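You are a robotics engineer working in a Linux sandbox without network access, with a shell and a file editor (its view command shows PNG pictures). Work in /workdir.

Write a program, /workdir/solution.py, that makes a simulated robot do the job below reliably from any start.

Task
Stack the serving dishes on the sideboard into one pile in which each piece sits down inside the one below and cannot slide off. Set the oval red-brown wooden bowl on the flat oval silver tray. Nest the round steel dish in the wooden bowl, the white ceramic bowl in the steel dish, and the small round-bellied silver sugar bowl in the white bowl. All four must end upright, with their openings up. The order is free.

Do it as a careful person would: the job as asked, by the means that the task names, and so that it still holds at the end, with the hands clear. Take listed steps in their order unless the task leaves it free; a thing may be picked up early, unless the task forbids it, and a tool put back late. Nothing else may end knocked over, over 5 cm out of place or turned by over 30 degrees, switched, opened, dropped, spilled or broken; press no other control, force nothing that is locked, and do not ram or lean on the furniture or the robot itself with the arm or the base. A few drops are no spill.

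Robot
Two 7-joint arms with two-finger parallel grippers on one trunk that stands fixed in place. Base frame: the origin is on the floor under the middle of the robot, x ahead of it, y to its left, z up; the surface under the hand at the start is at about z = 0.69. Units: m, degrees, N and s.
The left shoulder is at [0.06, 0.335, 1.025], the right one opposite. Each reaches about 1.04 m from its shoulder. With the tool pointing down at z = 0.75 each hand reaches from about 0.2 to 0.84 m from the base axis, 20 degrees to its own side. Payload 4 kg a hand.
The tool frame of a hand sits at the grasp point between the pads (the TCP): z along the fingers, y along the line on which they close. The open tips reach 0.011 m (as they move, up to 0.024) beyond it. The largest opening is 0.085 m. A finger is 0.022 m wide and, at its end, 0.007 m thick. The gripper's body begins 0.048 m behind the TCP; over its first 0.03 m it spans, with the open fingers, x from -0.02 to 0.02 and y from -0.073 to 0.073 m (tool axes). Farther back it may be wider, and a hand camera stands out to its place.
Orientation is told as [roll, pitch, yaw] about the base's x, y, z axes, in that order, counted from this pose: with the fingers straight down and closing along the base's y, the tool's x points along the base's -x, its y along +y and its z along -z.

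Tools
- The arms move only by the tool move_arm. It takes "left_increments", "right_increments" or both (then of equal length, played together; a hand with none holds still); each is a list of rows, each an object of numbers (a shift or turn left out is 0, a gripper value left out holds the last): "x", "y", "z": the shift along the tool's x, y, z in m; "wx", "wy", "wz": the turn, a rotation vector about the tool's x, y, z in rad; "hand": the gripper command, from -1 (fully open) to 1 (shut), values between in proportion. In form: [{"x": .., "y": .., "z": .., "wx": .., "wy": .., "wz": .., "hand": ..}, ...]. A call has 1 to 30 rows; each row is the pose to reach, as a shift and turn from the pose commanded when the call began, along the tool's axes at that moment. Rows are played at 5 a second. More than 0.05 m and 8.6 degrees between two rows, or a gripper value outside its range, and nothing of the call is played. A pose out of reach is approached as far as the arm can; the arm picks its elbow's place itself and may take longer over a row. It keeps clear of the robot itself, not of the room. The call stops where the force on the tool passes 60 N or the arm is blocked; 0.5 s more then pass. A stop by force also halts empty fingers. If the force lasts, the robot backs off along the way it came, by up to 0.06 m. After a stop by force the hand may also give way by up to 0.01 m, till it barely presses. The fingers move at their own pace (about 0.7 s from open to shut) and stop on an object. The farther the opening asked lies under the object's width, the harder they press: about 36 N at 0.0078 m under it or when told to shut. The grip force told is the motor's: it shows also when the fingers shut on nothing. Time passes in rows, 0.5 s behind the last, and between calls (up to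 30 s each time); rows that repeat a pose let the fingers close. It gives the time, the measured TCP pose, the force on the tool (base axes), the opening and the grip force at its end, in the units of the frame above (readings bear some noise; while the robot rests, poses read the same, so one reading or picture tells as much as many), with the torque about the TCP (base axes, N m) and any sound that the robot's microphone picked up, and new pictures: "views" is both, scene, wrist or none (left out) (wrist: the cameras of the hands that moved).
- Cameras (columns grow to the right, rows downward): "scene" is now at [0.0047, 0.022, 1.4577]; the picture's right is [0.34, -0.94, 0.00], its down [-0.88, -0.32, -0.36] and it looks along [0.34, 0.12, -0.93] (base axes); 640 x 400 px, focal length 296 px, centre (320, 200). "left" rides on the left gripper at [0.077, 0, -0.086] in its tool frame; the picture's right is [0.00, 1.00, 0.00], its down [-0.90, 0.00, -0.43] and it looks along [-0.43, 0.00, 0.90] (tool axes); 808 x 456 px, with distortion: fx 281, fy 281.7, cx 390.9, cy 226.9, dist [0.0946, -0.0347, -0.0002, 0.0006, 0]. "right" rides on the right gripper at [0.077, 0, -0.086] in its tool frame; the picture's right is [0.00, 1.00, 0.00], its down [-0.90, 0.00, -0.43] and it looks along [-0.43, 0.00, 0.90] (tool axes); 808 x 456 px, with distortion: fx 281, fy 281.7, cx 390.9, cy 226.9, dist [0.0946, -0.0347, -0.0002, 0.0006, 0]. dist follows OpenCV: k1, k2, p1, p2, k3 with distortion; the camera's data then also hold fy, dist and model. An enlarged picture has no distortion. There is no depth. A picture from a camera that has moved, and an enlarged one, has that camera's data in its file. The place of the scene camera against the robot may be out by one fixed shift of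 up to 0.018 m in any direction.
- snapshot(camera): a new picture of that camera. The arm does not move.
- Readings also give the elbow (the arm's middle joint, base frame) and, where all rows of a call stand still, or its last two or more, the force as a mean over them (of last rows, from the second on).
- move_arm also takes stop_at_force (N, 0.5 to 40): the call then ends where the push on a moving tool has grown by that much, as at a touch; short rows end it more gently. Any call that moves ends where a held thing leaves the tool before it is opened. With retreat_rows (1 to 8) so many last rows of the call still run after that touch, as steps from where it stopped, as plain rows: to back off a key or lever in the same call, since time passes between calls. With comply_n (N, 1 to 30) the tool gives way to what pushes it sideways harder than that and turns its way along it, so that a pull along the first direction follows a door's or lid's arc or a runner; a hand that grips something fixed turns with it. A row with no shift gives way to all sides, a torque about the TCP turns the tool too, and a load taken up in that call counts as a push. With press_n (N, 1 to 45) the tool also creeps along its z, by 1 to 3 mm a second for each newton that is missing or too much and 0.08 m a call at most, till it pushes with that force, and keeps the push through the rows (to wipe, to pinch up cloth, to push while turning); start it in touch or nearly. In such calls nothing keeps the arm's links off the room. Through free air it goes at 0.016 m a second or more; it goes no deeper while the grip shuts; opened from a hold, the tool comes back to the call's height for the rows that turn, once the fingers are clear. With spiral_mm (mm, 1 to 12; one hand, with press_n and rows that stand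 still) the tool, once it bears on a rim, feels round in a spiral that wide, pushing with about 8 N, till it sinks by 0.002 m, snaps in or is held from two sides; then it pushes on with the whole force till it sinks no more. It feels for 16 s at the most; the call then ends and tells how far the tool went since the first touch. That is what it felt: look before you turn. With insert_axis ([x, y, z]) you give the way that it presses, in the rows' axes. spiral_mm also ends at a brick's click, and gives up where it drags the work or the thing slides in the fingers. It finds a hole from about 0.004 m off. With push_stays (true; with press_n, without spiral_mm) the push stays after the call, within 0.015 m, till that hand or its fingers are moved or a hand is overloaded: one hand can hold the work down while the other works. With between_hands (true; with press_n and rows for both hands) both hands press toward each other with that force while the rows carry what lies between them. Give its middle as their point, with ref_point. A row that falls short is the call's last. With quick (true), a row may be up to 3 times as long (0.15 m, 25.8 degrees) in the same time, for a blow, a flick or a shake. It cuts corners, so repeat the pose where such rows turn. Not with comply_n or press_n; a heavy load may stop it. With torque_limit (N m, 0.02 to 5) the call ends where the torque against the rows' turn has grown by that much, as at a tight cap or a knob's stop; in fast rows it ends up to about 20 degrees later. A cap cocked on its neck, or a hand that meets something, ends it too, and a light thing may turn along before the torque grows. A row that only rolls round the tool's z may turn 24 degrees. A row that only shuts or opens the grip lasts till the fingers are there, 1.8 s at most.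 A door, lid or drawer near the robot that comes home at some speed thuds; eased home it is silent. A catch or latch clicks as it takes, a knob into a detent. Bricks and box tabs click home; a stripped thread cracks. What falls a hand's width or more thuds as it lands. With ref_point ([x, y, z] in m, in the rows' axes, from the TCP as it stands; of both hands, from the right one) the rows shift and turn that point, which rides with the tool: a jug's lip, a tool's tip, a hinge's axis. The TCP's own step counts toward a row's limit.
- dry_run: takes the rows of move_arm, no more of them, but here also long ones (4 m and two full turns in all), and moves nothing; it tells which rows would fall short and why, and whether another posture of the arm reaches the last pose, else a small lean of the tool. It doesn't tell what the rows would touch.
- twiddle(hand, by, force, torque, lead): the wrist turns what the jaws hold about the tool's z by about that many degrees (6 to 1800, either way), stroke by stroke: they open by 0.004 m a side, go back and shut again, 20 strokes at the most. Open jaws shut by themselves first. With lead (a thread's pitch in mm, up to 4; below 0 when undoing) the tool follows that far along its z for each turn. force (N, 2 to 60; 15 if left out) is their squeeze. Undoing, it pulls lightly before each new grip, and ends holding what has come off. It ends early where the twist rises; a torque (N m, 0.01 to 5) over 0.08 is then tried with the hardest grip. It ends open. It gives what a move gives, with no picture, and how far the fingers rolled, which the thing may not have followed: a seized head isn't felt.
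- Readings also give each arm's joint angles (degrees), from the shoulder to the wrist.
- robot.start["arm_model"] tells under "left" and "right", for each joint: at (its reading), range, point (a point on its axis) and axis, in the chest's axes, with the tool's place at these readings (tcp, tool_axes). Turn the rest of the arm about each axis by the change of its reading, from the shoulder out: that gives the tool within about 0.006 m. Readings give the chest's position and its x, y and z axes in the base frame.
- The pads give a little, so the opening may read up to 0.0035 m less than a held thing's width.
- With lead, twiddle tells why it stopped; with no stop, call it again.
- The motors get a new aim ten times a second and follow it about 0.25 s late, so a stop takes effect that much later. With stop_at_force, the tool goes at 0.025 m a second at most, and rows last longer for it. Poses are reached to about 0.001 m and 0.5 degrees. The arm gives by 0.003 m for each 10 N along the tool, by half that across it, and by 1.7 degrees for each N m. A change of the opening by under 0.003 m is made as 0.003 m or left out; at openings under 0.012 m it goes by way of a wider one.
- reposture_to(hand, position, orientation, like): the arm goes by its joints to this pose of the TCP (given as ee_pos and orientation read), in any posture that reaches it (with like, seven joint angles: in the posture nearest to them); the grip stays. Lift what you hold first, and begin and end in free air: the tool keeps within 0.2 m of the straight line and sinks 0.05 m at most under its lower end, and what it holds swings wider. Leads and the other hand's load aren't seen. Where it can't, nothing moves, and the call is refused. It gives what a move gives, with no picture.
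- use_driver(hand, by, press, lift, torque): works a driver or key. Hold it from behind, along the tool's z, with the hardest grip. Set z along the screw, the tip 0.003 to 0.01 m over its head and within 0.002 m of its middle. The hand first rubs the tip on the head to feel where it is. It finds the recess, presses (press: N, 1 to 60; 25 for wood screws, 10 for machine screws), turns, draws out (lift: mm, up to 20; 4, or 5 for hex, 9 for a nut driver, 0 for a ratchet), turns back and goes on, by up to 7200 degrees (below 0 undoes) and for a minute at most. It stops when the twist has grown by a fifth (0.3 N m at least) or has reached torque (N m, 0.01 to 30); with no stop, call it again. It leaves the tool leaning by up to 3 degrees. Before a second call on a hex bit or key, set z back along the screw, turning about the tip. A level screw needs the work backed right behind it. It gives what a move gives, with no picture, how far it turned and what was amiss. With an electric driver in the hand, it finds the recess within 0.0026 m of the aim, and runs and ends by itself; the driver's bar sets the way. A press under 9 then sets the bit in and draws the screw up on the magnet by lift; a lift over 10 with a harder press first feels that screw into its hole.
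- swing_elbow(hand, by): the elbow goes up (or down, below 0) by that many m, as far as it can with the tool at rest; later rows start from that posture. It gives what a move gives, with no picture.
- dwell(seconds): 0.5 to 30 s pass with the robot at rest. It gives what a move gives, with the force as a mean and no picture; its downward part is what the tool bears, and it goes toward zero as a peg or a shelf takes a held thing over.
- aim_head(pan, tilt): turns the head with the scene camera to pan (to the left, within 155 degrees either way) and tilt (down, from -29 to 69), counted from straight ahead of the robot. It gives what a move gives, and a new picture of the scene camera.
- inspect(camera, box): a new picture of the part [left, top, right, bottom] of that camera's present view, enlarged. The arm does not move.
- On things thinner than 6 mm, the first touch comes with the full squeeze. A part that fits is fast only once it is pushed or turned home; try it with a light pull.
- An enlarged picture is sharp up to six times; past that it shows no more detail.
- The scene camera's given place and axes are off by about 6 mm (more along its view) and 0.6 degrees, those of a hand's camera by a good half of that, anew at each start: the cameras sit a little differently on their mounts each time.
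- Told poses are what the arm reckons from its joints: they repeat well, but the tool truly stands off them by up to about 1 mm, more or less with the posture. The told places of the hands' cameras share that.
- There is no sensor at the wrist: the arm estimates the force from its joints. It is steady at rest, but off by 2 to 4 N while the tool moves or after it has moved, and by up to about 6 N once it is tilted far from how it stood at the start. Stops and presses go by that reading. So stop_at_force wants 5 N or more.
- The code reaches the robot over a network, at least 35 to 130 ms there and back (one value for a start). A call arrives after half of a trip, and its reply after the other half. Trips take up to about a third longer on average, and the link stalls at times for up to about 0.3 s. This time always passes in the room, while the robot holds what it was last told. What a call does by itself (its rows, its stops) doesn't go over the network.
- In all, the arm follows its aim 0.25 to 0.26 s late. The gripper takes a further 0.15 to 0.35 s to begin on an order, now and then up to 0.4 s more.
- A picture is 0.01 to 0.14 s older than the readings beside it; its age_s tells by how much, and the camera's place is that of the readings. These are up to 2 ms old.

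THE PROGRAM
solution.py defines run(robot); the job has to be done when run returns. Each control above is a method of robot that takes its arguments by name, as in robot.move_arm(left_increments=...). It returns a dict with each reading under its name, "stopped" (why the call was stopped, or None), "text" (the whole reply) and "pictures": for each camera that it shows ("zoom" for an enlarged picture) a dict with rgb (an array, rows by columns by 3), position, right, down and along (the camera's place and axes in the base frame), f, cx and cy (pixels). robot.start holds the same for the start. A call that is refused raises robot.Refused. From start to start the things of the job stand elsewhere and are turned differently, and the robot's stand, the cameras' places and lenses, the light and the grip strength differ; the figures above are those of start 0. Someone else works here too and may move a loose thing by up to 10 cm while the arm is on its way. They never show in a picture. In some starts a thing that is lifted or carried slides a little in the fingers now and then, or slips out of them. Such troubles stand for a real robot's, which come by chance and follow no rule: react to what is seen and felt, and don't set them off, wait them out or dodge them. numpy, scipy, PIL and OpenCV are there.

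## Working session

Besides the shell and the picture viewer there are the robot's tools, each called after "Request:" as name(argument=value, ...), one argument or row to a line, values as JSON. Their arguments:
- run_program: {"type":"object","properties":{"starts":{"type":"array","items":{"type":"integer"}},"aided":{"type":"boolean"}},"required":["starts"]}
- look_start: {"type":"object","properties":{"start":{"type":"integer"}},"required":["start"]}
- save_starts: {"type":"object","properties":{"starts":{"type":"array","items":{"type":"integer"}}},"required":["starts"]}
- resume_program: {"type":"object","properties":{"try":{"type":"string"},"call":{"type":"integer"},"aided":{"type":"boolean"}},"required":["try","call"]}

Start 0 reads:
t: 0.0
left_ee_pos: [0.5291, 0.1264, 1.0139]
left_orientation: [0.0, 0.0, 0.0]
left_wrist_force: [0.0, 0.0, 0.0]
left_moment: [0.0, 0.0, 0.0]
left_grip_width: 0.0853
left_grip_force: 0.0
left_joint angles: [3.4, 33.5, -36.0, 72.7, 19.3, 79.7, 141.7]
left_elbow: [0.2891, 0.323, 1.3779]
right_ee_pos: [0.5454, -0.3093, 0.9837]
right_orientation: [0.0, 0.0, -0.1]
right_wrist_force: [0.0, 0.0, 0.0]
right_moment: [0.0, 0.0, 0.0]
right_grip_width: 0.0853
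right_grip_force: 0.0
right_joint angles: [-30.7, 39.7, -60.6, 81.6, 34.6, 78.5, 149.1]
right_elbow: [0.283, -0.472, 1.3519]
chest position: [-0.0001, -0.0001, 1.0248]
chest axes: [[1.0, -0.0002, 0.0], [0.0002, 1.0, 0.0], [0.0, 0.0, 1.0]]
head pan, tilt: [19.9, 68.8]
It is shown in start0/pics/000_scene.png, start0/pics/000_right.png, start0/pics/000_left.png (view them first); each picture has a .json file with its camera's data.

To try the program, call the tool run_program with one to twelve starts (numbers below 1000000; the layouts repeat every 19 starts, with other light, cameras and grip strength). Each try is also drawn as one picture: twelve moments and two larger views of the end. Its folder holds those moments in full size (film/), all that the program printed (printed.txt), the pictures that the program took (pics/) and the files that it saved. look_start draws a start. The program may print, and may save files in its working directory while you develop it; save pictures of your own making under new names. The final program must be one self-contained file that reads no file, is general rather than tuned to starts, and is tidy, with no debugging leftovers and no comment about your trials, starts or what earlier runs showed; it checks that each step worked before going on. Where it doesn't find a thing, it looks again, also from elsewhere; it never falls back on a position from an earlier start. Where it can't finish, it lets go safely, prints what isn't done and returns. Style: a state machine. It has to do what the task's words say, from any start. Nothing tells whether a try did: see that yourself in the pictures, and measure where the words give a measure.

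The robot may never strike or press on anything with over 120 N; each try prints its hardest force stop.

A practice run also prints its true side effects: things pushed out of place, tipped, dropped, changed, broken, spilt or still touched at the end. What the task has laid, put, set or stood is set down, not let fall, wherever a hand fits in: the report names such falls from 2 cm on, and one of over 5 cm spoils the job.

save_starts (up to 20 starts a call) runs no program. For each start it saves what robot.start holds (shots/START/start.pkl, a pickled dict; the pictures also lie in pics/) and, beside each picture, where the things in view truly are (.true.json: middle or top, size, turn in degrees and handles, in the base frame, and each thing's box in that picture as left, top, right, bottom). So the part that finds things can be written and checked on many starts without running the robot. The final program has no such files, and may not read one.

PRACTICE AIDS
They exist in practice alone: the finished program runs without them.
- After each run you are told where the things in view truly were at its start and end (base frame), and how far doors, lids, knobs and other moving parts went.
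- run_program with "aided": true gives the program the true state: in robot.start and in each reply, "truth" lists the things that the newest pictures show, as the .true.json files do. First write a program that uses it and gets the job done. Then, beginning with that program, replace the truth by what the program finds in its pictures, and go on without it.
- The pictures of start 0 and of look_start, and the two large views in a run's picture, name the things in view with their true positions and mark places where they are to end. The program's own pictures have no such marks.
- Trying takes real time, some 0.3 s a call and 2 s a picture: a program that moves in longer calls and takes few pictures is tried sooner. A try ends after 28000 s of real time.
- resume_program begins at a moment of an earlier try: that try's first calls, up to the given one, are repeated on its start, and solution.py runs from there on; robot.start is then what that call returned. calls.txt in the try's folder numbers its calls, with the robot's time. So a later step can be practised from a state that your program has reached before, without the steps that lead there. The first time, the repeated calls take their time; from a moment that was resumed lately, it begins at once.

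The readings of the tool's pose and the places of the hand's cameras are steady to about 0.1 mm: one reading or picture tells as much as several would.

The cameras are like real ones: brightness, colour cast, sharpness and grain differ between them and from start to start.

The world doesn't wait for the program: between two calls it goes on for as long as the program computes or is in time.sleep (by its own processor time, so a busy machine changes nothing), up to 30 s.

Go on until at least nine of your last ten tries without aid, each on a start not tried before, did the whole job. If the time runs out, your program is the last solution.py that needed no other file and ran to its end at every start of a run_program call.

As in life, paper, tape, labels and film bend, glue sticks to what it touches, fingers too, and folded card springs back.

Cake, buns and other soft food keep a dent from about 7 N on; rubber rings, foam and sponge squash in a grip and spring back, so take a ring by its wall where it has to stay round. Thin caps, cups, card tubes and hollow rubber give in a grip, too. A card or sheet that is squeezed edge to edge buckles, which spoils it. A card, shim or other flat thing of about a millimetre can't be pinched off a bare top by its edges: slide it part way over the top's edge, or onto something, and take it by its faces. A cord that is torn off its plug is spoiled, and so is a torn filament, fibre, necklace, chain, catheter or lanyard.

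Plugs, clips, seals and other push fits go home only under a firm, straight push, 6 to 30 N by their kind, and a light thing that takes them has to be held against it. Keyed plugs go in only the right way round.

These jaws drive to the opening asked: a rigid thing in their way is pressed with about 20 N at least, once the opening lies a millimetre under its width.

```bash
cd /workdir && ls -laR . | head -50 && cat start0/pics/*.json; nproc; free -g; python3 -c "import cv2, scipy, numpy; print(cv2.__version__, scipy.__version__, numpy.__version__)"
```

```text
.:
total 16
drwxr-xr-x  4 agent agent 4096 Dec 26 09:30 .
drwxr-xr-x 22 root  root  4096 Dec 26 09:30 ..
drwxr-xr-x  2 agent agent 4096 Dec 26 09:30 pics
drwxr-xr-x  3 agent agent 4096 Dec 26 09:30 start0

./pics:
total 8
drwxr-xr-x 2 agent agent 4096 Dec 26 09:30 .
drwxr-xr-x 4 agent agent 4096 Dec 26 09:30 ..

./start0:
total 12
drwxr-xr-x 3 agent agent 4096 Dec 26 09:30 .
drwxr-xr-x 4 agent agent 4096 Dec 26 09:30 ..
drwxr-xr-x 2 agent agent 4096 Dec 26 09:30 pics

./start0/pics:
total 1344
drwxr-xr-x 2 agent agent   4096 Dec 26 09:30 .
drwxr-xr-x 3 agent agent   4096 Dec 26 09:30 ..
-rw-r--r-- 1 agent agent    268 Jan  1  1970 000_left.json
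-rw-r--r-- 1 agent agent 464651 Jan  1  1970 000_left.png
-rw-r--r-- 1 agent agent    273 Jan  1  1970 000_right.json
-rw-r--r-- 1 agent agent 446861 Jan  1  1970 000_right.png
-rw-r--r-- 1 agent agent    196 Jan  1  1970 000_scene.json
-rw-r--r-- 1 agent agent 435733 Jan  1  1970 000_scene.png
{"position": [0.4512, 0.1256, 1.1], "right": [-0.002, 1.0, 0.0007], "down": [0.9024, 0.0015, 0.431], "along": [0.431, 0.0015, -0.9024], "f": 281.0, "cx": 390.9, "cy": 226.9, "fy": 281.7, "dist": [0.0946, -0.0347, -0.0002, 0.0006, 0], "model": "radial", "age_s": 0.041}{"position": [0.4685, -0.3083, 1.0703], "right": [0.0005, 1.0, 0.0008], "down": [0.9023, -0.0008, 0.431], "along": [0.431, 0.0004, -0.9024], "f": 281.0, "cx": 390.9, "cy": 226.9, "fy": 281.7, "dist": [0.0946, -0.0347, -0.0002, 0.0006, 0], "model": "radial", "age_s": 0.033}{"position": [0.0047, 0.022, 1.4577], "right": [0.3396, -0.9406, 0.0], "down": [-0.8766, -0.3165, -0.3624], "along": [0.3408, 0.1231, -0.932], "f": 295.5, "cx": 320.0, "cy": 200.0, "age_s": 0.044}2
               total        used        free      shared  buff/cache   available
Mem:               3           0           3           0           0           3
Swap:              0           0           0
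4.12.0 1.16.1 2.3.5
```

View /workdir/start0/pics/000_scene.png

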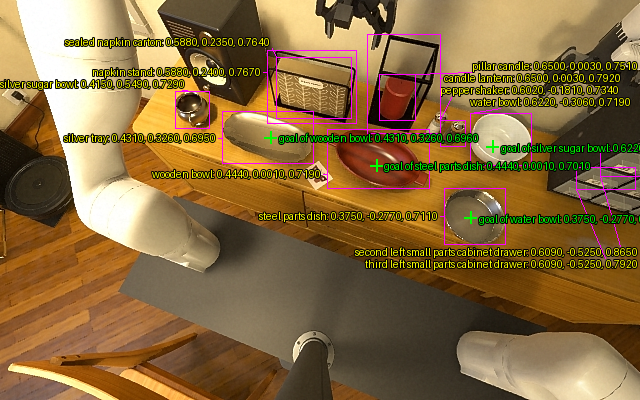

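View /workdir/start0/pics/000_right.png

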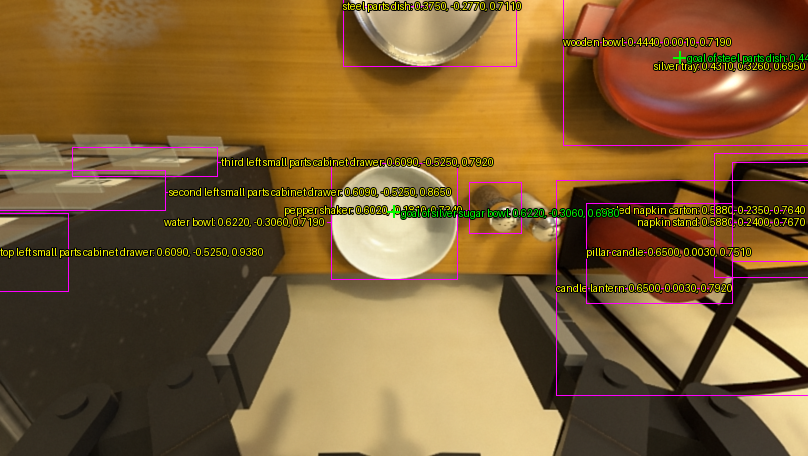

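View /workdir/start0/pics/000_left.png

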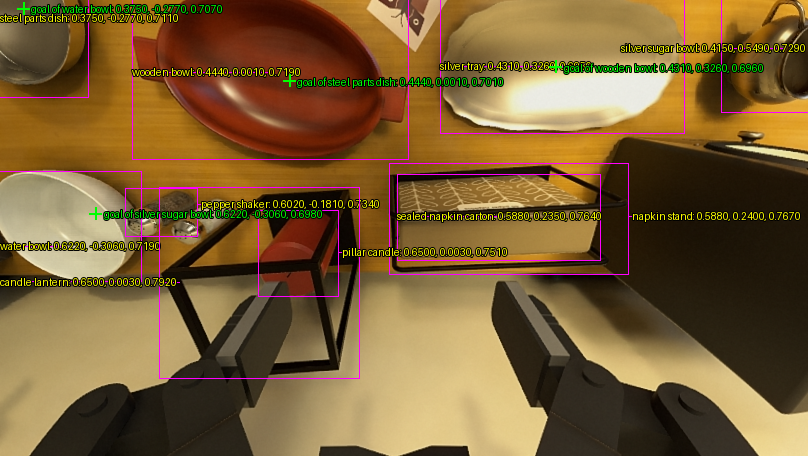

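Request:
save_starts(
  starts=[0,1,2,3,4,5,6,7,8,9,10,11,12,13,14,15,16,17,18],
)

```text
shots/0: start.pkl, pics/000_scene.true.json, pics/000_right.true.json, pics/000_left.true.json
shots/1: start.pkl, pics/000_scene.true.json, pics/000_right.true.json, pics/000_left.true.json
shots/2: start.pkl, pics/000_scene.true.json, pics/000_right.true.json, pics/000_left.true.json
shots/3: start.pkl, pics/000_scene.true.json, pics/000_right.true.json, pics/000_left.true.json
shots/4: start.pkl, pics/000_scene.true.json, pics/000_right.true.json, pics/000_left.true.json
shots/5: start.pkl, pics/000_scene.true.json, pics/000_right.true.json, pics/000_left.true.json
shots/6: start.pkl, pics/000_scene.true.json, pics/000_right.true.json, pics/000_left.true.json
shots/7: start.pkl, pics/000_scene.true.json, pics/000_right.true.json, pics/000_left.true.json
shots/8: start.pkl, pics/000_scene.true.json, pics/000_right.true.json, pics/000_left.true.json
shots/9: start.pkl, pics/000_scene.true.json, pics/000_right.true.json, pics/000_left.true.json
shots/10: start.pkl, pics/000_scene.true.json, pics/000_right.true.json, pics/000_left.true.json
shots/11: start.pkl, pics/000_scene.true.json, pics/000_right.true.json, pics/000_left.true.json
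shots/12: start.pkl, pics/000_scene.true.json, pics/000_right.true.json, pics/000_left.true.json
shots/13: start.pkl, pics/000_scene.true.json, pics/000_right.true.json, pics/000_left.true.json
shots/14: start.pkl, pics/000_scene.true.json, pics/000_right.true.json, pics/000_left.true.json
shots/15: start.pkl, pics/000_scene.true.json, pics/000_right.true.json, pics/000_left.true.json
shots/16: start.pkl, pics/000_scene.true.json, pics/000_right.true.json, pics/000_left.true.json
shots/17: start.pkl, pics/000_scene.true.json, pics/000_right.true.json, pics/000_left.true.json
shots/18: start.pkl, pics/000_scene.true.json, pics/000_right.true.json, pics/000_left.true.json
```

```bash
cd /workdir && ls -la shots/0 shots/0/pics && cat shots/0/pics/000_scene.true.json && echo && python3 -c "
import pickle
s=pickle.load(open('shots/0/start.pkl','rb'))
for k,v in s.items():
    if k=='pictures':
        for c,p in v.items():
            print(c,{a:(b if a!='rgb' else b.shape) for a,b in p.items()})
    else: print(k,':',v)
"
```

```text
shots/0:
total 2928
drwxr-xr-x  3 agent agent    4096 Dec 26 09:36 .
drwxr-xr-x 21 agent agent    4096 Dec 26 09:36 ..
drwxr-xr-x  2 agent agent    4096 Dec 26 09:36 pics
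-rw-r--r--  1 agent agent 2983606 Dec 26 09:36 start.pkl

shots/0/pics:
total 1344
drwxr-xr-x 2 agent agent   4096 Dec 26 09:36 .
drwxr-xr-x 3 agent agent   4096 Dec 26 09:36 ..
-rw-r--r-- 1 agent agent    268 Jan  1  1970 000_left.json
-rw-r--r-- 1 agent agent 465261 Jan  1  1970 000_left.png
-rw-r--r-- 1 agent agent   2655 Jan  1  1970 000_left.true.json
-rw-r--r-- 1 agent agent    273 Jan  1  1970 000_right.json
-rw-r--r-- 1 agent agent 445268 Jan  1  1970 000_right.png
-rw-r--r-- 1 agent agent   2713 Jan  1  1970 000_right.true.json
-rw-r--r-- 1 agent agent    196 Jan  1  1970 000_scene.json
-rw-r--r-- 1 agent agent 428666 Jan  1  1970 000_scene.png
-rw-r--r-- 1 agent agent   2712 Jan  1  1970 000_scene.true.json
{"time_s": 0.0, "things": [{"name": "wooden bowl", "centre": [0.444, 0.001, 0.719], "size": [0.286, 0.153, 0.058], "yaw": -98.0, "tilt": 0, "foot_top_z": [0.69, 0.748], "box": [327, 129, 429, 188]}, {"name": "silver tray", "centre": [0.431, 0.326, 0.695], "size": [0.278, 0.134, 0.011], "yaw": -92.0, "tilt": 0, "foot_top_z": [0.69, 0.701], "box": [222, 111, 313, 163]}, {"name": "steel parts dish", "centre": [0.375, -0.277, 0.711], "size": [0.15, 0.146, 0.042], "yaw": -81.0, "tilt": 0, "foot_top_z": [0.69, 0.732], "box": [444, 188, 505, 244]}, {"name": "wooden bowl", "top": [0.444, 0.001, 0.698], "size": [0.115, 0.075], "yaw": -98.0}, {"name": "water bowl", "centre": [0.622, -0.306, 0.719], "size": [0.156, 0.152, 0.059], "yaw": 88.0, "tilt": 0, "foot_top_z": [0.69, 0.749], "box": [470, 113, 531, 165]}, {"name": "parts dish", "top": [0.375, -0.277, 0.704], "size": [0.094, 0.094], "yaw": -81.0}, {"name": "silver sugar bowl", "centre": [0.415, 0.549, 0.729], "size": [0.113, 0.089, 0.077], "yaw": -150.0, "tilt": 0, "foot_top_z": [0.69, 0.767], "box": [175, 91, 209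, 128]}, {"name": "water bowl", "top": [0.622, -0.306, 0.695], "size": [0.082, 0.082], "yaw": 88.0}, {"name": "top left small parts cabinet drawer", "centre": [0.609, -0.525, 0.938], "handles": [[0.526, -0.525, 0.953]], "moves": "slides", "axis": [-1.0, 0.0, 0.0], "now": 0.0, "shut_open": [0.0, 0.125]}, {"name": "second left small parts cabinet drawer", "centre": [0.609, -0.525, 0.865], "handles": [[0.526, -0.525, 0.88]], "moves": "slides", "axis": [-1.0, 0.0, 0.0], "now": 0.0, "shut_open": [0.0, 0.125], "box": [600, 150, 640, 176]}, {"name": "sealed napkin carton", "centre": [0.588, 0.235, 0.764], "size": [0.2, 0.05, 0.14], "yaw": -87.0, "tilt": 0, "foot_top_z": [0.694, 0.834], "box": [276, 57, 351, 118]}, {"name": "pepper shaker", "centre": [0.602, -0.181, 0.734], "size": [0.042, 0.042, 0.088], "yaw": -90.0, "tilt": 0, "foot_top_z": [0.69, 0.778], "box": [440, 120, 465, 146]}, {"name": "third left small parts cabinet drawer", "centre": [0.609, -0.525, 0.792], "handles": [[0.526, -0.525, 0.807]], "moves": "slides", "axis": [-1.0, 0.0, 0.0], "now": 0.0, "shut_open": [0.0, 0.125], "box": [576, 167, 635, 189]}, {"name": "candle lantern", "centre": [0.65, 0.003, 0.792], "size": [0.13, 0.13, 0.204], "yaw": -86.0, "tilt": 0, "foot_top_z": [0.69, 0.894], "box": [367, 34, 440, 133]}, {"name": "napkin stand", "centre": [0.588, 0.24, 0.767], "size": [0.231, 0.07, 0.154], "yaw": -87.0, "tilt": 0, "foot_top_z": [0.69, 0.844], "box": [267, 50, 356, 123]}, {"name": "pillar candle", "centre": [0.65, 0.003, 0.751], "size": [0.08, 0.08, 0.11], "yaw": -90.0, "tilt": 0, "foot_top_z": [0.696, 0.806], "box": [379, 74, 415, 120]}]}
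stopped : None
text : t: 0.0
left_ee_pos: [0.5291, 0.1264, 1.0139]
left_orientation: [0.0, 0.0, 0.0]
left_wrist_force: [0.0, 0.0, 0.0]
left_moment: [0.0, 0.0, 0.0]
left_grip_width: 0.0853
left_grip_force: 0.0
left_joint angles: [3.4, 33.5, -36.0, 72.7, 19.3, 79.7, 141.7]
left_elbow: [0.2891, 0.323, 1.3779]
right_ee_pos: [0.5454, -0.3093, 0.9837]
right_orientation: [0.0, 0.0, -0.1]
right_wrist_force: [0.0, 0.0, 0.0]
right_moment: [0.0, 0.0, 0.0]
right_grip_width: 0.0853
right_grip_force: 0.0
right_joint angles: [-30.7, 39.7, -60.6, 81.6, 34.6, 78.5, 149.1]
right_elbow: [0.283, -0.472, 1.3519]
chest position: [-0.0001, -0.0001, 1.0248]
chest axes: [[1.0, -0.0002, 0.0], [0.0002, 1.0, 0.0], [0.0, 0.0, 1.0]]
head pan, tilt: [19.9, 68.8]
t : 0.0
left_ee_pos : [0.5291, 0.1264, 1.0139]
left_orientation : [0.0, 0.0, 0.0]
left_wrist_force : [0.0, 0.0, 0.0]
left_moment : [0.0, 0.0, 0.0]
left_grip_width : 0.0853
left_grip_force : 0.0
left_joint angles : [3.4, 33.5, -36.0, 72.7, 19.3, 79.7, 141.7]
left_elbow : [0.2891, 0.323, 1.3779]
right_ee_pos : [0.5454, -0.3093, 0.9837]
right_orientation : [0.0, 0.0, -0.1]
right_wrist_force : [0.0, 0.0, 0.0]
right_moment : [0.0, 0.0, 0.0]
right_grip_width : 0.0853
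right_grip_force : 0.0
right_joint angles : [-30.7, 39.7, -60.6, 81.6, 34.6, 78.5, 149.1]
right_elbow : [0.283, -0.472, 1.3519]
chest position : [-0.0001, -0.0001, 1.0248]
chest axes : [[1.0, -0.0002, 0.0], [0.0002, 1.0, 0.0], [0.0, 0.0, 1.0]]
head pan, tilt : [19.9, 68.8]
scene {'position': array([0.0047, 0.022 , 1.4577]), 'right': array([ 0.3396, -0.9406,  0.    ]), 'down': array([-0.8766, -0.3165, -0.3624]), 'along': array([ 0.3408,  0.1231, -0.932 ]), 'f': 295.5, 'cx': 320.0, 'cy': 200.0, 'age_s': 0.044, 'rgb': (400, 640, 3)}
right {'position': array([ 0.4685, -0.3083,  1.0703]), 'right': array([5.e-04, 1.e+00, 8.e-04]), 'down': array([ 9.023e-01, -8.000e-04,  4.310e-01]), 'along': array([ 4.310e-01,  4.000e-04, -9.024e-01]), 'f': 281.0, 'cx': 390.9, 'cy': 226.9, 'fy': 281.7, 'dist': array([ 0.0946, -0.0347, -0.0002,  0.0006,  0.    ]), 'model': 'radial', 'age_s': 0.033, 'rgb': (456, 808, 3)}
left {'position': array([0.4512, 0.1256, 1.1   ]), 'right': array([-2.e-03,  1.e+00,  7.e-04]), 'down': array([0.9024, 0.0015, 0.431 ]), 'along': array([ 0.431 ,  0.0015, -0.9024]), 'f': 281.0, 'cx': 390.9, 'cy': 226.9, 'fy': 281.7, 'dist': array([ 0.0946, -0.0347, -0.0002,  0.0006,  0.    ]), 'model': 'radial', 'age_s': 0.041, 'rgb': (456, 808, 3)}
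arm_model : {'left': {'at': [3.44, 33.55, -36.02, 72.68, 19.34, 79.71, 141.73], 'range': [[-175.0, 175.0], [-126.0, 126.0], [-175.0, 175.0], [2.0, 145.0], [-175.0, 175.0], [-117.0, 117.0], [-175.0, 175.0]], 'point': [[0.06, 0.33, -0.1284], [0.0603, 0.3354, 0.0], [0.1768, 0.3348, 0.1753], [0.2894, 0.3228, 0.3528], [0.4471, 0.191, 0.3176], [0.5288, 0.1263, 0.2987], [0.5288, 0.1263, 0.1313]], 'axis': [[0.0, 0.0, -1.0], [0.06, 0.9982, 0.0], [0.5516, -0.0331, 0.8334], [0.5377, 0.778, -0.325], [0.773, -0.6088, -0.1785], [0.6189, 0.7855, 0.001], [0.0007, 0.0007, -1.0]], 'slides': [False, False, False, False, False, False, False], 'tcp': [0.5289, 0.1264, -0.0108], 'tool_axes': [[-1.0, -0.0006, -0.0007], [-0.0006, 1.0, 0.0007], [0.0007, 0.0007, -1.0]]}, 'right': {'at': [-30.68, 39.72, -60.57, 81.61, 34.59, 78.51, 149.05], 'range': [[-175.0, 175.0], [-126.0, 126.0], [-175.0, 175.0], [2.0, 145.0], [-175.0, 175.0], [-117.0, 117.0], [-175.0, 175.0]], 'point': [[0.06, -0.33, -0.1284], [0.0573, -0.3346, 0.0], [0.1696, -0.4087, 0.1618], [0.2832, -0.4724, 0.3272], [0.4565, -0.3628, 0.2894], [0.5455, -0.3094, 0.2684], [0.5455, -0.3091, 0.1009]], 'axis': [[0.0, 0.0, 1.0], [0.5103, 0.86, 0.0], [-0.5496, 0.3261, -0.7692], [-0.3255, 0.7644, 0.5566], [-0.8414, -0.5027, 0.1984], [-0.5128, 0.8585, 0.0002], [-0.0006, -0.0006, 1.0]], 'slides': [False, False, False, False, False, False, False], 'tcp': [0.5456, -0.3091, -0.0411], 'tool_axes': [[-1.0, 0.0016, -0.0006], [0.0016, 1.0, 0.0006], [0.0006, 0.0006, -1.0]]}}
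```

```bash
cd /workdir && mkdir -p dev && cat > dev/sum.py <<'E'
import json,pickle,sys,glob
for s in sorted(int(x.split('/')[1]) for x in glob.glob('shots/*')):
    st=pickle.load(open(f'shots/{s}/start.pkl','rb'))
    th={}
    for c in ['scene','left','right']:
        for t in json.load(open(f'shots/{s}/pics/000_{c}.true.json'))['things']:
            if 'centre' in t: th[t['name']]=t
    print('==',s,'L',st['left_ee_pos'],st['left_orientation'],'R',st['right_ee_pos'],st['right_orientation'],st['head pan, tilt'],st['chest position'])
    for n,t in th.items():
        if 'size' in t: print('   ',n,t['centre'],t['size'],t['yaw'],t['foot_top_z'])
        else: print('   ',n,t['centre'])
E
python3 dev/sum.py
python3 - <<'E'
from PIL import Image
for k in range(0,19,6):
    im=Image.new('RGB',(1280,1200))
    for i,s in enumerate(range(k,min(19,k+6))):
        im.paste(Image.open(f'/workdir/shots/{s}/pics/000_scene.png'),((i%2)*640,(i//2)*400))
    im.save(f'/workdir/dev/m{k}.png')
E
```

```text
== 0 L [0.5291, 0.1264, 1.0139] [0.0, 0.0, 0.0] R [0.5454, -0.3093, 0.9837] [0.0, 0.0, -0.1] [19.9, 68.8] [-0.0001, -0.0001, 1.0248]
    wooden bowl [0.444, 0.001, 0.719] [0.286, 0.153, 0.058] -98.0 [0.69, 0.748]
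    silver tray [0.431, 0.326, 0.695] [0.278, 0.134, 0.011] -92.0 [0.69, 0.701]
    steel parts dish [0.375, -0.277, 0.711] [0.15, 0.146, 0.042] -81.0 [0.69, 0.732]
    water bowl [0.622, -0.306, 0.719] [0.156, 0.152, 0.059] 88.0 [0.69, 0.749]
    silver sugar bowl [0.415, 0.549, 0.729] [0.113, 0.089, 0.077] -150.0 [0.69, 0.767]
    top left small parts cabinet drawer [0.609, -0.525, 0.938]
    second left small parts cabinet drawer [0.609, -0.525, 0.865]
    sealed napkin carton [0.588, 0.235, 0.764] [0.2, 0.05, 0.14] -87.0 [0.694, 0.834]
    pepper shaker [0.602, -0.181, 0.734] [0.042, 0.042, 0.088] -90.0 [0.69, 0.778]
    third left small parts cabinet drawer [0.609, -0.525, 0.792]
    candle lantern [0.65, 0.003, 0.792] [0.13, 0.13, 0.204] -86.0 [0.69, 0.894]
    napkin stand [0.588, 0.24, 0.767] [0.231, 0.07, 0.154] -87.0 [0.69, 0.844]
    pillar candle [0.65, 0.003, 0.751] [0.08, 0.08, 0.11] -90.0 [0.696, 0.806]
== 1 L [0.3751, -0.0312, 0.9862] [0.0, 0.0, 0.0] R [0.4295, -0.4322, 1.0682] [0.0, -0.1, 0.0] [5.7, 68.8] [-0.0, 0.0, 1.0248]
    wooden bowl [0.394, -0.149, 0.719] [0.286, 0.153, 0.058] -98.0 [0.69, 0.748]
    silver tray [0.381, 0.176, 0.695] [0.278, 0.134, 0.011] -92.0 [0.69, 0.701]
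    steel parts dish [0.384, -0.452, 0.711] [0.15, 0.146, 0.042] 4.0 [0.69, 0.732]
    water bowl [0.591, -0.52, 0.719] [0.156, 0.152, 0.059] -52.0 [0.69, 0.749]
    silver sugar bowl [0.313, 0.469, 0.729] [0.113, 0.089, 0.077] 76.0 [0.69, 0.767]
    sealed napkin carton [0.538, 0.085, 0.764] [0.2, 0.05, 0.14] -87.0 [0.694, 0.834]
    moth sticker [0.315, -0.005, 0.691]
    top left small parts cabinet drawer [0.559, -0.675, 0.938]
    napkin stand [0.538, 0.09, 0.767] [0.231, 0.07, 0.154] -87.0 [0.69, 0.844]
    second left small parts cabinet drawer [0.559, -0.675, 0.865]
    candle lantern [0.6, -0.147, 0.792] [0.13, 0.13, 0.204] -86.0 [0.69, 0.894]
    pillar candle [0.6, -0.147, 0.751] [0.08, 0.08, 0.11] -90.0 [0.696, 0.806]
    pepper shaker [0.552, -0.331, 0.734] [0.042, 0.042, 0.088] -90.0 [0.69, 0.778]
== 2 L [0.5379, -0.0756, 1.0238] [0.0, 0.0, 0.0] R [0.5264, -0.5375, 0.9666] [0.0, -0.1, 0.0] [2.8, 62.3] [0.0, 0.0, 1.025]
    wooden bowl [0.334, -0.183, 0.719] [0.286, 0.153, 0.058] -88.0 [0.69, 0.748]
    silver tray [0.364, 0.237, 0.695] [0.278, 0.134, 0.011] -85.0 [0.69, 0.701]
    steel parts dish [0.358, -0.51, 0.711] [0.15, 0.146, 0.042] -58.0 [0.69, 0.732]
    water bowl [0.606, -0.483, 0.719] [0.156, 0.152, 0.059] -140.0 [0.69, 0.749]
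    silver sugar bowl [0.365, 0.482, 0.729] [0.113, 0.089, 0.077] 11.0 [0.69, 0.767]
    top left small parts cabinet drawer [0.559, -0.674, 0.938]
    second left small parts cabinet drawer [0.559, -0.674, 0.865]
    third left small parts cabinet drawer [0.559, -0.674, 0.792]
    top second small parts cabinet drawer [0.559, -0.771, 0.938]
    second second small parts cabinet drawer [0.559, -0.771, 0.865]
    bottom left small parts cabinet drawer [0.559, -0.674, 0.719]
    candle lantern [0.6, -0.147, 0.792] [0.13, 0.13, 0.204] -86.0 [0.69, 0.894]
    pillar candle [0.6, -0.147, 0.751] [0.08, 0.08, 0.11] -90.0 [0.696, 0.806]
== 3 L [0.5426, -0.0317, 1.0641] [0.0, 0.0, 0.0] R [0.4434, -0.4977, 1.0696] [0.0, 0.0, -0.1] [-8.7, 65.8] [-0.0001, -0.0003, 1.0247]
    wooden bowl [0.394, -0.199, 0.719] [0.286, 0.153, 0.058] -98.0 [0.69, 0.748]
    silver tray [0.381, 0.126, 0.695] [0.278, 0.134, 0.011] -92.0 [0.69, 0.701]
    steel parts dish [0.342, -0.552, 0.711] [0.15, 0.146, 0.042] -145.0 [0.69, 0.732]
    water bowl [0.561, -0.587, 0.719] [0.156, 0.152, 0.059] 104.0 [0.69, 0.749]
    silver sugar bowl [0.36, 0.429, 0.729] [0.113, 0.089, 0.077] 35.0 [0.69, 0.767]
    top left small parts cabinet drawer [0.559, -0.725, 0.938]
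    sealed napkin carton [0.537, 0.035, 0.764] [0.2, 0.05, 0.14] -87.0 [0.694, 0.834]
    second left small parts cabinet drawer [0.559, -0.725, 0.865]
    napkin stand [0.538, 0.04, 0.767] [0.231, 0.07, 0.154] -87.0 [0.69, 0.844]
    candle lantern [0.6, -0.197, 0.792] [0.13, 0.13, 0.204] -86.0 [0.69, 0.894]
    pillar candle [0.6, -0.197, 0.751] [0.08, 0.08, 0.11] -90.0 [0.696, 0.806]
    top second small parts cabinet drawer [0.559, -0.822, 0.938]
    pepper shaker [0.552, -0.381, 0.734] [0.042, 0.042, 0.088] -90.0 [0.69, 0.778]
== 4 L [0.3761, 0.0022, 0.9796] [0.0, 0.0, 0.0] R [0.5187, -0.4922, 1.0426] [0.0, 0.0, 0.1] [-1.4, 54.3] [0.0, 0.0001, 1.0246]
    wooden bowl [0.394, -0.149, 0.719] [0.286, 0.153, 0.058] -98.0 [0.69, 0.748]
    silver tray [0.381, 0.176, 0.695] [0.278, 0.134, 0.011] -92.0 [0.69, 0.701]
    steel parts dish [0.375, -0.395, 0.711] [0.15, 0.146, 0.042] 179.0 [0.69, 0.732]
    water bowl [0.597, -0.481, 0.719] [0.156, 0.152, 0.059] -21.0 [0.69, 0.749]
    silver sugar bowl [0.324, 0.393, 0.729] [0.113, 0.089, 0.077] 176.0 [0.69, 0.767]
    top left small parts cabinet drawer [0.559, -0.674, 0.938]
    second left small parts cabinet drawer [0.559, -0.674, 0.865]
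    sealed napkin carton [0.537, 0.085, 0.764] [0.2, 0.05, 0.14] -87.0 [0.694, 0.834]
    moth sticker [0.315, -0.005, 0.691]
    top second small parts cabinet drawer [0.559, -0.771, 0.938]
    napkin stand [0.538, 0.09, 0.767] [0.231, 0.07, 0.154] -87.0 [0.69, 0.844]
    third left small parts cabinet drawer [0.559, -0.674, 0.792]
    second second small parts cabinet drawer [0.559, -0.771, 0.865]
== 5 L [0.3754, -0.022, 1.0184] [0.0, 0.0, 0.0] R [0.4299, -0.4882, 1.0676] [0.0, 0.0, 0.0] [-7.5, 47.9] [0.0001, 0.0002, 1.0247]
    wooden bowl [0.428, -0.177, 0.719] [0.286, 0.153, 0.058] 90.0 [0.69, 0.748]
    silver tray [0.431, 0.126, 0.695] [0.278, 0.134, 0.011] -92.0 [0.69, 0.701]
    steel parts dish [0.399, -0.48, 0.711] [0.15, 0.146, 0.042] -126.0 [0.69, 0.732]
    water bowl [0.61, -0.53, 0.719] [0.156, 0.152, 0.059] -90.0 [0.69, 0.749]
    silver sugar bowl [0.386, 0.375, 0.729] [0.113, 0.089, 0.077] -95.0 [0.69, 0.767]
    top left small parts cabinet drawer [0.609, -0.724, 0.938]
    moth sticker [0.365, -0.055, 0.691]
    sealed napkin carton [0.587, 0.035, 0.764] [0.2, 0.05, 0.14] -87.0 [0.694, 0.834]
    second left small parts cabinet drawer [0.609, -0.724, 0.865]
    napkin stand [0.588, 0.04, 0.767] [0.231, 0.07, 0.154] -87.0 [0.69, 0.844]
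    pepper shaker [0.602, -0.38, 0.734] [0.042, 0.042, 0.088] -90.0 [0.69, 0.778]
    top second small parts cabinet drawer [0.609, -0.821, 0.938]
    third left small parts cabinet drawer [0.609, -0.724, 0.792]
== 6 L [0.376, 0.01, 1.037] [0.2, 0.1, 0.1] R [0.4552, -0.4296, 1.0406] [-0.1, -0.1, -0.1] [-4.8, 54.3] [-0.0001, -0.0, 1.025]
    wooden bowl [0.394, -0.099, 0.719] [0.286, 0.153, 0.058] -98.0 [0.69, 0.748]
    silver tray [0.381, 0.226, 0.695] [0.278, 0.134, 0.011] -92.0 [0.69, 0.701]
    steel parts dish [0.369, -0.598, 0.711] [0.15, 0.146, 0.042] 71.0 [0.69, 0.732]
    water bowl [0.589, -0.434, 0.719] [0.156, 0.152, 0.059] -88.0 [0.69, 0.749]
    silver sugar bowl [0.376, 0.455, 0.729] [0.113, 0.089, 0.077] -108.0 [0.69, 0.767]
    top left small parts cabinet drawer [0.559, -0.625, 0.938]
    second left small parts cabinet drawer [0.559, -0.625, 0.865]
    top second small parts cabinet drawer [0.559, -0.722, 0.938]
    third left small parts cabinet drawer [0.559, -0.625, 0.792]
    sealed napkin carton [0.538, 0.135, 0.764] [0.2, 0.05, 0.14] -87.0 [0.694, 0.834]
    moth sticker [0.315, 0.045, 0.691]
    second second small parts cabinet drawer [0.559, -0.722, 0.865]
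    pepper shaker [0.552, -0.281, 0.734] [0.042, 0.042, 0.088] -90.0 [0.69, 0.778]
== 7 L [0.3759, -0.021, 1.0334] [0.1, 0.0, -0.1] R [0.5128, -0.5506, 0.9723] [0.0, -0.1, 0.0] [-1.3, 67.3] [0.0, -0.0001, 1.0249]
    wooden bowl [0.314, -0.202, 0.719] [0.286, 0.153, 0.058] 66.0 [0.69, 0.748]
    silver tray [0.331, 0.176, 0.695] [0.278, 0.134, 0.011] -92.0 [0.69, 0.701]
    steel parts dish [0.32, -0.543, 0.711] [0.15, 0.146, 0.042] 34.0 [0.69, 0.732]
    water bowl [0.561, -0.543, 0.719] [0.156, 0.152, 0.059] 78.0 [0.69, 0.749]
    silver sugar bowl [0.349, 0.534, 0.729] [0.113, 0.089, 0.077] -77.0 [0.69, 0.767]
    top left small parts cabinet drawer [0.509, -0.674, 0.938]
    second left small parts cabinet drawer [0.509, -0.674, 0.865]
    third left small parts cabinet drawer [0.509, -0.674, 0.792]
    top second small parts cabinet drawer [0.509, -0.771, 0.938]
    second second small parts cabinet drawer [0.509, -0.771, 0.865]
    bottom left small parts cabinet drawer [0.509, -0.674, 0.719]
    third second small parts cabinet drawer [0.509, -0.771, 0.792]
    sealed napkin carton [0.487, 0.085, 0.764] [0.2, 0.05, 0.14] -87.0 [0.694, 0.834]
== 8 L [0.3728, -0.046, 0.9771] [-0.1, 0.0, -0.2] R [0.3998, -0.5057, 1.001] [0.0, 0.0, 0.0] [-7.6, 65.6] [0.0001, -0.0002, 1.0247]
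    wooden bowl [0.358, -0.24, 0.719] [0.286, 0.153, 0.058] 112.0 [0.69, 0.748]
    silver tray [0.381, 0.176, 0.695] [0.278, 0.134, 0.011] -92.0 [0.69, 0.701]
    steel parts dish [0.35, -0.629, 0.711] [0.15, 0.146, 0.042] -87.0 [0.69, 0.732]
    water bowl [0.553, -0.533, 0.719] [0.156, 0.152, 0.059] -180.0 [0.69, 0.749]
    silver sugar bowl [0.383, 0.457, 0.729] [0.113, 0.089, 0.077] -77.0 [0.69, 0.767]
    top left small parts cabinet drawer [0.559, -0.675, 0.938]
    second left small parts cabinet drawer [0.559, -0.675, 0.865]
    moth sticker [0.315, -0.005, 0.691]
    sealed napkin carton [0.538, 0.085, 0.764] [0.2, 0.05, 0.14] -87.0 [0.694, 0.834]
    third left small parts cabinet drawer [0.559, -0.675, 0.792]
    top second small parts cabinet drawer [0.559, -0.772, 0.938]
    napkin stand [0.538, 0.09, 0.767] [0.231, 0.07, 0.154] -87.0 [0.69, 0.844]
    candle lantern [0.6, -0.147, 0.792] [0.13, 0.13, 0.204] -86.0 [0.69, 0.894]
== 9 L [0.3761, -0.0101, 1.0201] [0.0, 0.0, 0.0] R [0.4657, -0.4201, 1.0507] [0.0, -0.1, 0.1] [13.7, 68.8] [-0.0, 0.0, 1.0248]
    wooden bowl [0.285, -0.095, 0.719] [0.286, 0.153, 0.058] 87.0 [0.69, 0.748]
    silver tray [0.331, 0.226, 0.695] [0.278, 0.134, 0.011] -92.0 [0.69, 0.701]
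    steel parts dish [0.349, -0.398, 0.711] [0.15, 0.146, 0.042] -83.0 [0.69, 0.732]
    water bowl [0.544, -0.436, 0.719] [0.156, 0.152, 0.059] -178.0 [0.69, 0.749]
    silver sugar bowl [0.346, 0.59, 0.729] [0.113, 0.089, 0.077] 4.0 [0.69, 0.767]
    top left small parts cabinet drawer [0.509, -0.624, 0.938]
    second left small parts cabinet drawer [0.509, -0.624, 0.865]
    sealed napkin carton [0.487, 0.135, 0.764] [0.2, 0.05, 0.14] -87.0 [0.694, 0.834]
    top second small parts cabinet drawer [0.509, -0.721, 0.938]
    candle lantern [0.55, -0.097, 0.792] [0.13, 0.13, 0.204] -86.0 [0.69, 0.894]
    pillar candle [0.55, -0.097, 0.751] [0.08, 0.08, 0.11] -90.0 [0.696, 0.806]
    third left small parts cabinet drawer [0.509, -0.624, 0.792]
    napkin stand [0.488, 0.14, 0.767] [0.231, 0.07, 0.154] -87.0 [0.69, 0.844]
== 10 L [0.3765, 0.0016, 1.0589] [0.0, -0.1, 0.0] R [0.4357, -0.4782, 1.0563] [-0.1, 0.0, 0.0] [-6.5, 54.7] [-0.0, 0.0001, 1.0248]
    wooden bowl [0.394, -0.149, 0.719] [0.286, 0.153, 0.058] -98.0 [0.69, 0.748]
    silver tray [0.381, 0.176, 0.695] [0.278, 0.134, 0.011] -92.0 [0.69, 0.701]
    steel parts dish [0.36, -0.565, 0.711] [0.15, 0.146, 0.042] -58.0 [0.69, 0.732]
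    water bowl [0.611, -0.493, 0.719] [0.156, 0.152, 0.059] 23.0 [0.69, 0.749]
    silver sugar bowl [0.348, 0.423, 0.729] [0.113, 0.089, 0.077] 131.0 [0.69, 0.767]
    top left small parts cabinet drawer [0.559, -0.675, 0.938]
    second left small parts cabinet drawer [0.559, -0.675, 0.865]
    top second small parts cabinet drawer [0.559, -0.772, 0.938]
    sealed napkin carton [0.538, 0.085, 0.764] [0.2, 0.05, 0.14] -87.0 [0.694, 0.834]
    third left small parts cabinet drawer [0.559, -0.675, 0.792]
    second second small parts cabinet drawer [0.559, -0.772, 0.865]
    moth sticker [0.315, -0.005, 0.691]
    pepper shaker [0.552, -0.331, 0.734] [0.042, 0.042, 0.088] -90.0 [0.69, 0.778]
== 11 L [0.4522, -0.0849, 1.0702] [-0.1, -0.1, 0.0] R [0.4183, -0.4825, 1.0512] [0.0, 0.0, 0.0] [1.3, 56.5] [-0.0, -0.0, 1.0248]
    wooden bowl [0.371, -0.197, 0.719] [0.286, 0.153, 0.058] 0.0 [0.69, 0.748]
    silver tray [0.326, 0.238, 0.695] [0.278, 0.134, 0.011] -89.0 [0.69, 0.701]
    steel parts dish [0.317, -0.465, 0.711] [0.15, 0.146, 0.042] -89.0 [0.69, 0.732]
    water bowl [0.596, -0.544, 0.719] [0.156, 0.152, 0.059] 50.0 [0.69, 0.749]
    silver sugar bowl [0.32, 0.446, 0.729] [0.113, 0.089, 0.077] 174.0 [0.69, 0.767]
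    top left small parts cabinet drawer [0.559, -0.675, 0.938]
    second left small parts cabinet drawer [0.559, -0.675, 0.865]
    top second small parts cabinet drawer [0.559, -0.772, 0.938]
    third left small parts cabinet drawer [0.559, -0.675, 0.792]
    candle lantern [0.6, -0.147, 0.792] [0.13, 0.13, 0.204] -86.0 [0.69, 0.894]
    pillar candle [0.6, -0.147, 0.751] [0.08, 0.08, 0.11] -90.0 [0.696, 0.806]
    sealed napkin carton [0.538, 0.085, 0.764] [0.2, 0.05, 0.14] -87.0 [0.694, 0.834]
    second second small parts cabinet drawer [0.559, -0.772, 0.865]
== 12 L [0.3747, -0.0327, 1.0569] [0.0, 0.0, 0.0] R [0.4941, -0.5731, 1.011] [0.0, 0.1, 0.0] [4.9, 68.8] [-0.0001, -0.0, 1.0248]
    wooden bowl [0.355, -0.168, 0.719] [0.286, 0.153, 0.058] 68.0 [0.69, 0.748]
    silver tray [0.322, 0.167, 0.696] [0.278, 0.134, 0.011] 85.0 [0.69, 0.701]
    steel parts dish [0.361, -0.528, 0.711] [0.15, 0.146, 0.042] -3.0 [0.69, 0.732]
    water bowl [0.607, -0.462, 0.719] [0.156, 0.152, 0.059] -79.0 [0.69, 0.749]
    silver sugar bowl [0.339, 0.494, 0.729] [0.113, 0.089, 0.077] -67.0 [0.69, 0.767]
    top left small parts cabinet drawer [0.559, -0.625, 0.938]
    second left small parts cabinet drawer [0.559, -0.625, 0.865]
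    top second small parts cabinet drawer [0.559, -0.722, 0.938]
    second second small parts cabinet drawer [0.559, -0.722, 0.865]
    third left small parts cabinet drawer [0.559, -0.625, 0.792]
    top third small parts cabinet drawer [0.559, -0.819, 0.938]
    third second small parts cabinet drawer [0.559, -0.722, 0.792]
    second third small parts cabinet drawer [0.559, -0.819, 0.865]
== 13 L [0.3743, -0.0376, 1.0535] [0.0, 0.0, 0.0] R [0.4667, -0.5495, 1.0106] [0.1, 0.0, 0.0] [0.9, 65.1] [0.0002, 0.0, 1.0249]
    wooden bowl [0.394, -0.199, 0.719] [0.286, 0.153, 0.058] -98.0 [0.69, 0.748]
    silver tray [0.381, 0.126, 0.695] [0.278, 0.134, 0.011] -92.0 [0.69, 0.701]
    steel parts dish [0.37, -0.47, 0.711] [0.15, 0.146, 0.042] -90.0 [0.69, 0.732]
    water bowl [0.544, -0.536, 0.719] [0.156, 0.152, 0.059] -86.0 [0.69, 0.749]
    silver sugar bowl [0.382, 0.464, 0.729] [0.113, 0.089, 0.077] 177.0 [0.69, 0.767]
    top left small parts cabinet drawer [0.559, -0.725, 0.938]
    second left small parts cabinet drawer [0.559, -0.725, 0.865]
    third left small parts cabinet drawer [0.559, -0.725, 0.792]
    top second small parts cabinet drawer [0.559, -0.822, 0.938]
    second second small parts cabinet drawer [0.559, -0.822, 0.865]
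    pepper shaker [0.552, -0.381, 0.734] [0.042, 0.042, 0.088] -90.0 [0.69, 0.778]
    sealed napkin carton [0.537, 0.035, 0.764] [0.2, 0.05, 0.14] -87.0 [0.694, 0.834]
    bottom left small parts cabinet drawer [0.559, -0.725, 0.719]
== 14 L [0.3752, -0.0231, 0.9636] [0.0, 0.1, 0.1] R [0.4046, -0.5114, 0.9641] [0.0, 0.0, -0.1] [0.5, 55.8] [-0.0002, 0.0001, 1.0249]
    wooden bowl [0.335, -0.174, 0.719] [0.286, 0.153, 0.058] -86.0 [0.69, 0.748]
    silver tray [0.381, 0.176, 0.695] [0.278, 0.134, 0.011] -92.0 [0.69, 0.701]
    steel parts dish [0.339, -0.466, 0.711] [0.15, 0.146, 0.042] 66.0 [0.69, 0.732]
    water bowl [0.529, -0.48, 0.719] [0.156, 0.152, 0.059] -87.0 [0.69, 0.749]
    silver sugar bowl [0.363, 0.427, 0.729] [0.113, 0.089, 0.077] 43.0 [0.69, 0.767]
    top left small parts cabinet drawer [0.559, -0.675, 0.938]
    second left small parts cabinet drawer [0.559, -0.675, 0.865]
    sealed napkin carton [0.538, 0.085, 0.764] [0.2, 0.05, 0.14] -87.0 [0.694, 0.834]
    moth sticker [0.315, -0.005, 0.691]
    third left small parts cabinet drawer [0.559, -0.675, 0.792]
    top second small parts cabinet drawer [0.559, -0.772, 0.938]
    napkin stand [0.538, 0.09, 0.767] [0.231, 0.07, 0.154] -87.0 [0.69, 0.844]
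    second second small parts cabinet drawer [0.559, -0.772, 0.865]
== 15 L [0.4525, -0.0816, 1.0308] [0.0, 0.0, 0.0] R [0.4635, -0.5653, 1.046] [0.0, 0.0, 0.0] [-9.5, 63.8] [0.0001, 0.0001, 1.0248]
    wooden bowl [0.394, -0.199, 0.719] [0.286, 0.153, 0.058] -98.0 [0.69, 0.748]
    silver tray [0.381, 0.126, 0.695] [0.278, 0.134, 0.011] -92.0 [0.69, 0.701]
    steel parts dish [0.355, -0.511, 0.711] [0.15, 0.146, 0.042] -125.0 [0.69, 0.732]
    water bowl [0.588, -0.566, 0.719] [0.156, 0.152, 0.059] 145.0 [0.69, 0.749]
    silver sugar bowl [0.348, 0.427, 0.729] [0.113, 0.089, 0.077] 59.0 [0.69, 0.767]
    top left small parts cabinet drawer [0.559, -0.724, 0.938]
    second left small parts cabinet drawer [0.559, -0.724, 0.865]
    top second small parts cabinet drawer [0.559, -0.821, 0.938]
    sealed napkin carton [0.537, 0.035, 0.764] [0.2, 0.05, 0.14] -87.0 [0.694, 0.834]
    third left small parts cabinet drawer [0.559, -0.724, 0.792]
    second second small parts cabinet drawer [0.559, -0.821, 0.865]
    candle lantern [0.6, -0.197, 0.792] [0.13, 0.13, 0.204] -86.0 [0.69, 0.894]
    pillar candle [0.6, -0.197, 0.751] [0.08, 0.08, 0.11] -90.0 [0.696, 0.806]
== 16 L [0.449, 0.1007, 1.061] [0.0, -0.1, 0.0] R [0.5108, -0.3639, 1.0209] [0.2, -0.4, -0.3] [14.8, 61.6] [0.0003, 0.0, 1.0247]
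    wooden bowl [0.436, 0.01, 0.719] [0.286, 0.153, 0.058] -87.0 [0.69, 0.748]
    silver tray [0.431, 0.326, 0.695] [0.278, 0.134, 0.011] -92.0 [0.69, 0.701]
    steel parts dish [0.408, -0.309, 0.711] [0.15, 0.146, 0.042] 7.0 [0.69, 0.732]
    water bowl [0.597, -0.379, 0.719] [0.156, 0.152, 0.059] 170.0 [0.69, 0.749]
    silver sugar bowl [0.427, 0.557, 0.729] [0.113, 0.089, 0.077] -125.0 [0.69, 0.767]
    top left small parts cabinet drawer [0.609, -0.524, 0.938]
    second left small parts cabinet drawer [0.609, -0.524, 0.865]
    top second small parts cabinet drawer [0.609, -0.621, 0.938]
    third left small parts cabinet drawer [0.609, -0.524, 0.792]
    second second small parts cabinet drawer [0.609, -0.621, 0.865]
    sealed napkin carton [0.587, 0.235, 0.764] [0.2, 0.05, 0.14] -87.0 [0.694, 0.834]
    bottom left small parts cabinet drawer [0.609, -0.524, 0.719]
    pepper shaker [0.602, -0.18, 0.734] [0.042, 0.042, 0.088] -90.0 [0.69, 0.778]
== 17 L [0.5371, -0.0829, 0.9803] [0.0, 0.0, 0.0] R [0.4655, -0.5912, 1.0099] [0.0, 0.0, 0.0] [-14.9, 56.0] [-0.0001, -0.0, 1.0248]
    wooden bowl [0.425, -0.311, 0.719] [0.286, 0.153, 0.058] -89.0 [0.69, 0.748]
    silver tray [0.431, 0.126, 0.695] [0.278, 0.134, 0.011] -92.0 [0.69, 0.701]
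    steel parts dish [0.429, -0.581, 0.711] [0.15, 0.146, 0.042] -3.0 [0.69, 0.732]
    water bowl [0.619, -0.591, 0.719] [0.156, 0.152, 0.059] -82.0 [0.69, 0.749]
    silver sugar bowl [0.382, 0.353, 0.729] [0.113, 0.089, 0.077] 40.0 [0.69, 0.767]
    top left small parts cabinet drawer [0.609, -0.725, 0.938]
    second left small parts cabinet drawer [0.609, -0.725, 0.865]
    sealed napkin carton [0.587, 0.035, 0.764] [0.2, 0.05, 0.14] -87.0 [0.694, 0.834]
    candle lantern [0.65, -0.197, 0.792] [0.13, 0.13, 0.204] -86.0 [0.69, 0.894]
    pillar candle [0.65, -0.197, 0.751] [0.08, 0.08, 0.11] -90.0 [0.696, 0.806]
    top second small parts cabinet drawer [0.609, -0.822, 0.938]
    napkin stand [0.588, 0.04, 0.767] [0.231, 0.07, 0.154] -87.0 [0.69, 0.844]
    third left small parts cabinet drawer [0.609, -0.725, 0.792]
== 18 L [0.3762, 0.0064, 0.9895] [0.0, 0.0, 0.0] R [0.4439, -0.4425, 1.0562] [0.0, 0.0, 0.1] [-0.7, 68.8] [0.0, -0.0001, 1.0247]
    wooden bowl [0.394, -0.099, 0.719] [0.286, 0.153, 0.058] -98.0 [0.69, 0.748]
    silver tray [0.348, 0.284, 0.695] [0.278, 0.134, 0.011] -94.0 [0.69, 0.701]
    steel parts dish [0.37, -0.37, 0.711] [0.15, 0.146, 0.042] -90.0 [0.69, 0.732]
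    water bowl [0.407, -0.555, 0.719] [0.156, 0.152, 0.059] 162.0 [0.69, 0.749]
    silver sugar bowl [0.327, 0.579, 0.729] [0.113, 0.089, 0.077] 29.0 [0.69, 0.767]
    top left small parts cabinet drawer [0.559, -0.624, 0.938]
    second left small parts cabinet drawer [0.559, -0.624, 0.865]
    sealed napkin carton [0.537, 0.135, 0.764] [0.2, 0.05, 0.14] -87.0 [0.694, 0.834]
    moth sticker [0.315, 0.045, 0.691]
    top second small parts cabinet drawer [0.559, -0.721, 0.938]
    napkin stand [0.538, 0.14, 0.767] [0.231, 0.07, 0.154] -87.0 [0.69, 0.844]
    third left small parts cabinet drawer [0.559, -0.624, 0.792]
    candle lantern [0.6, -0.097, 0.792] [0.13, 0.13, 0.204] -86.0 [0.69, 0.894]
```

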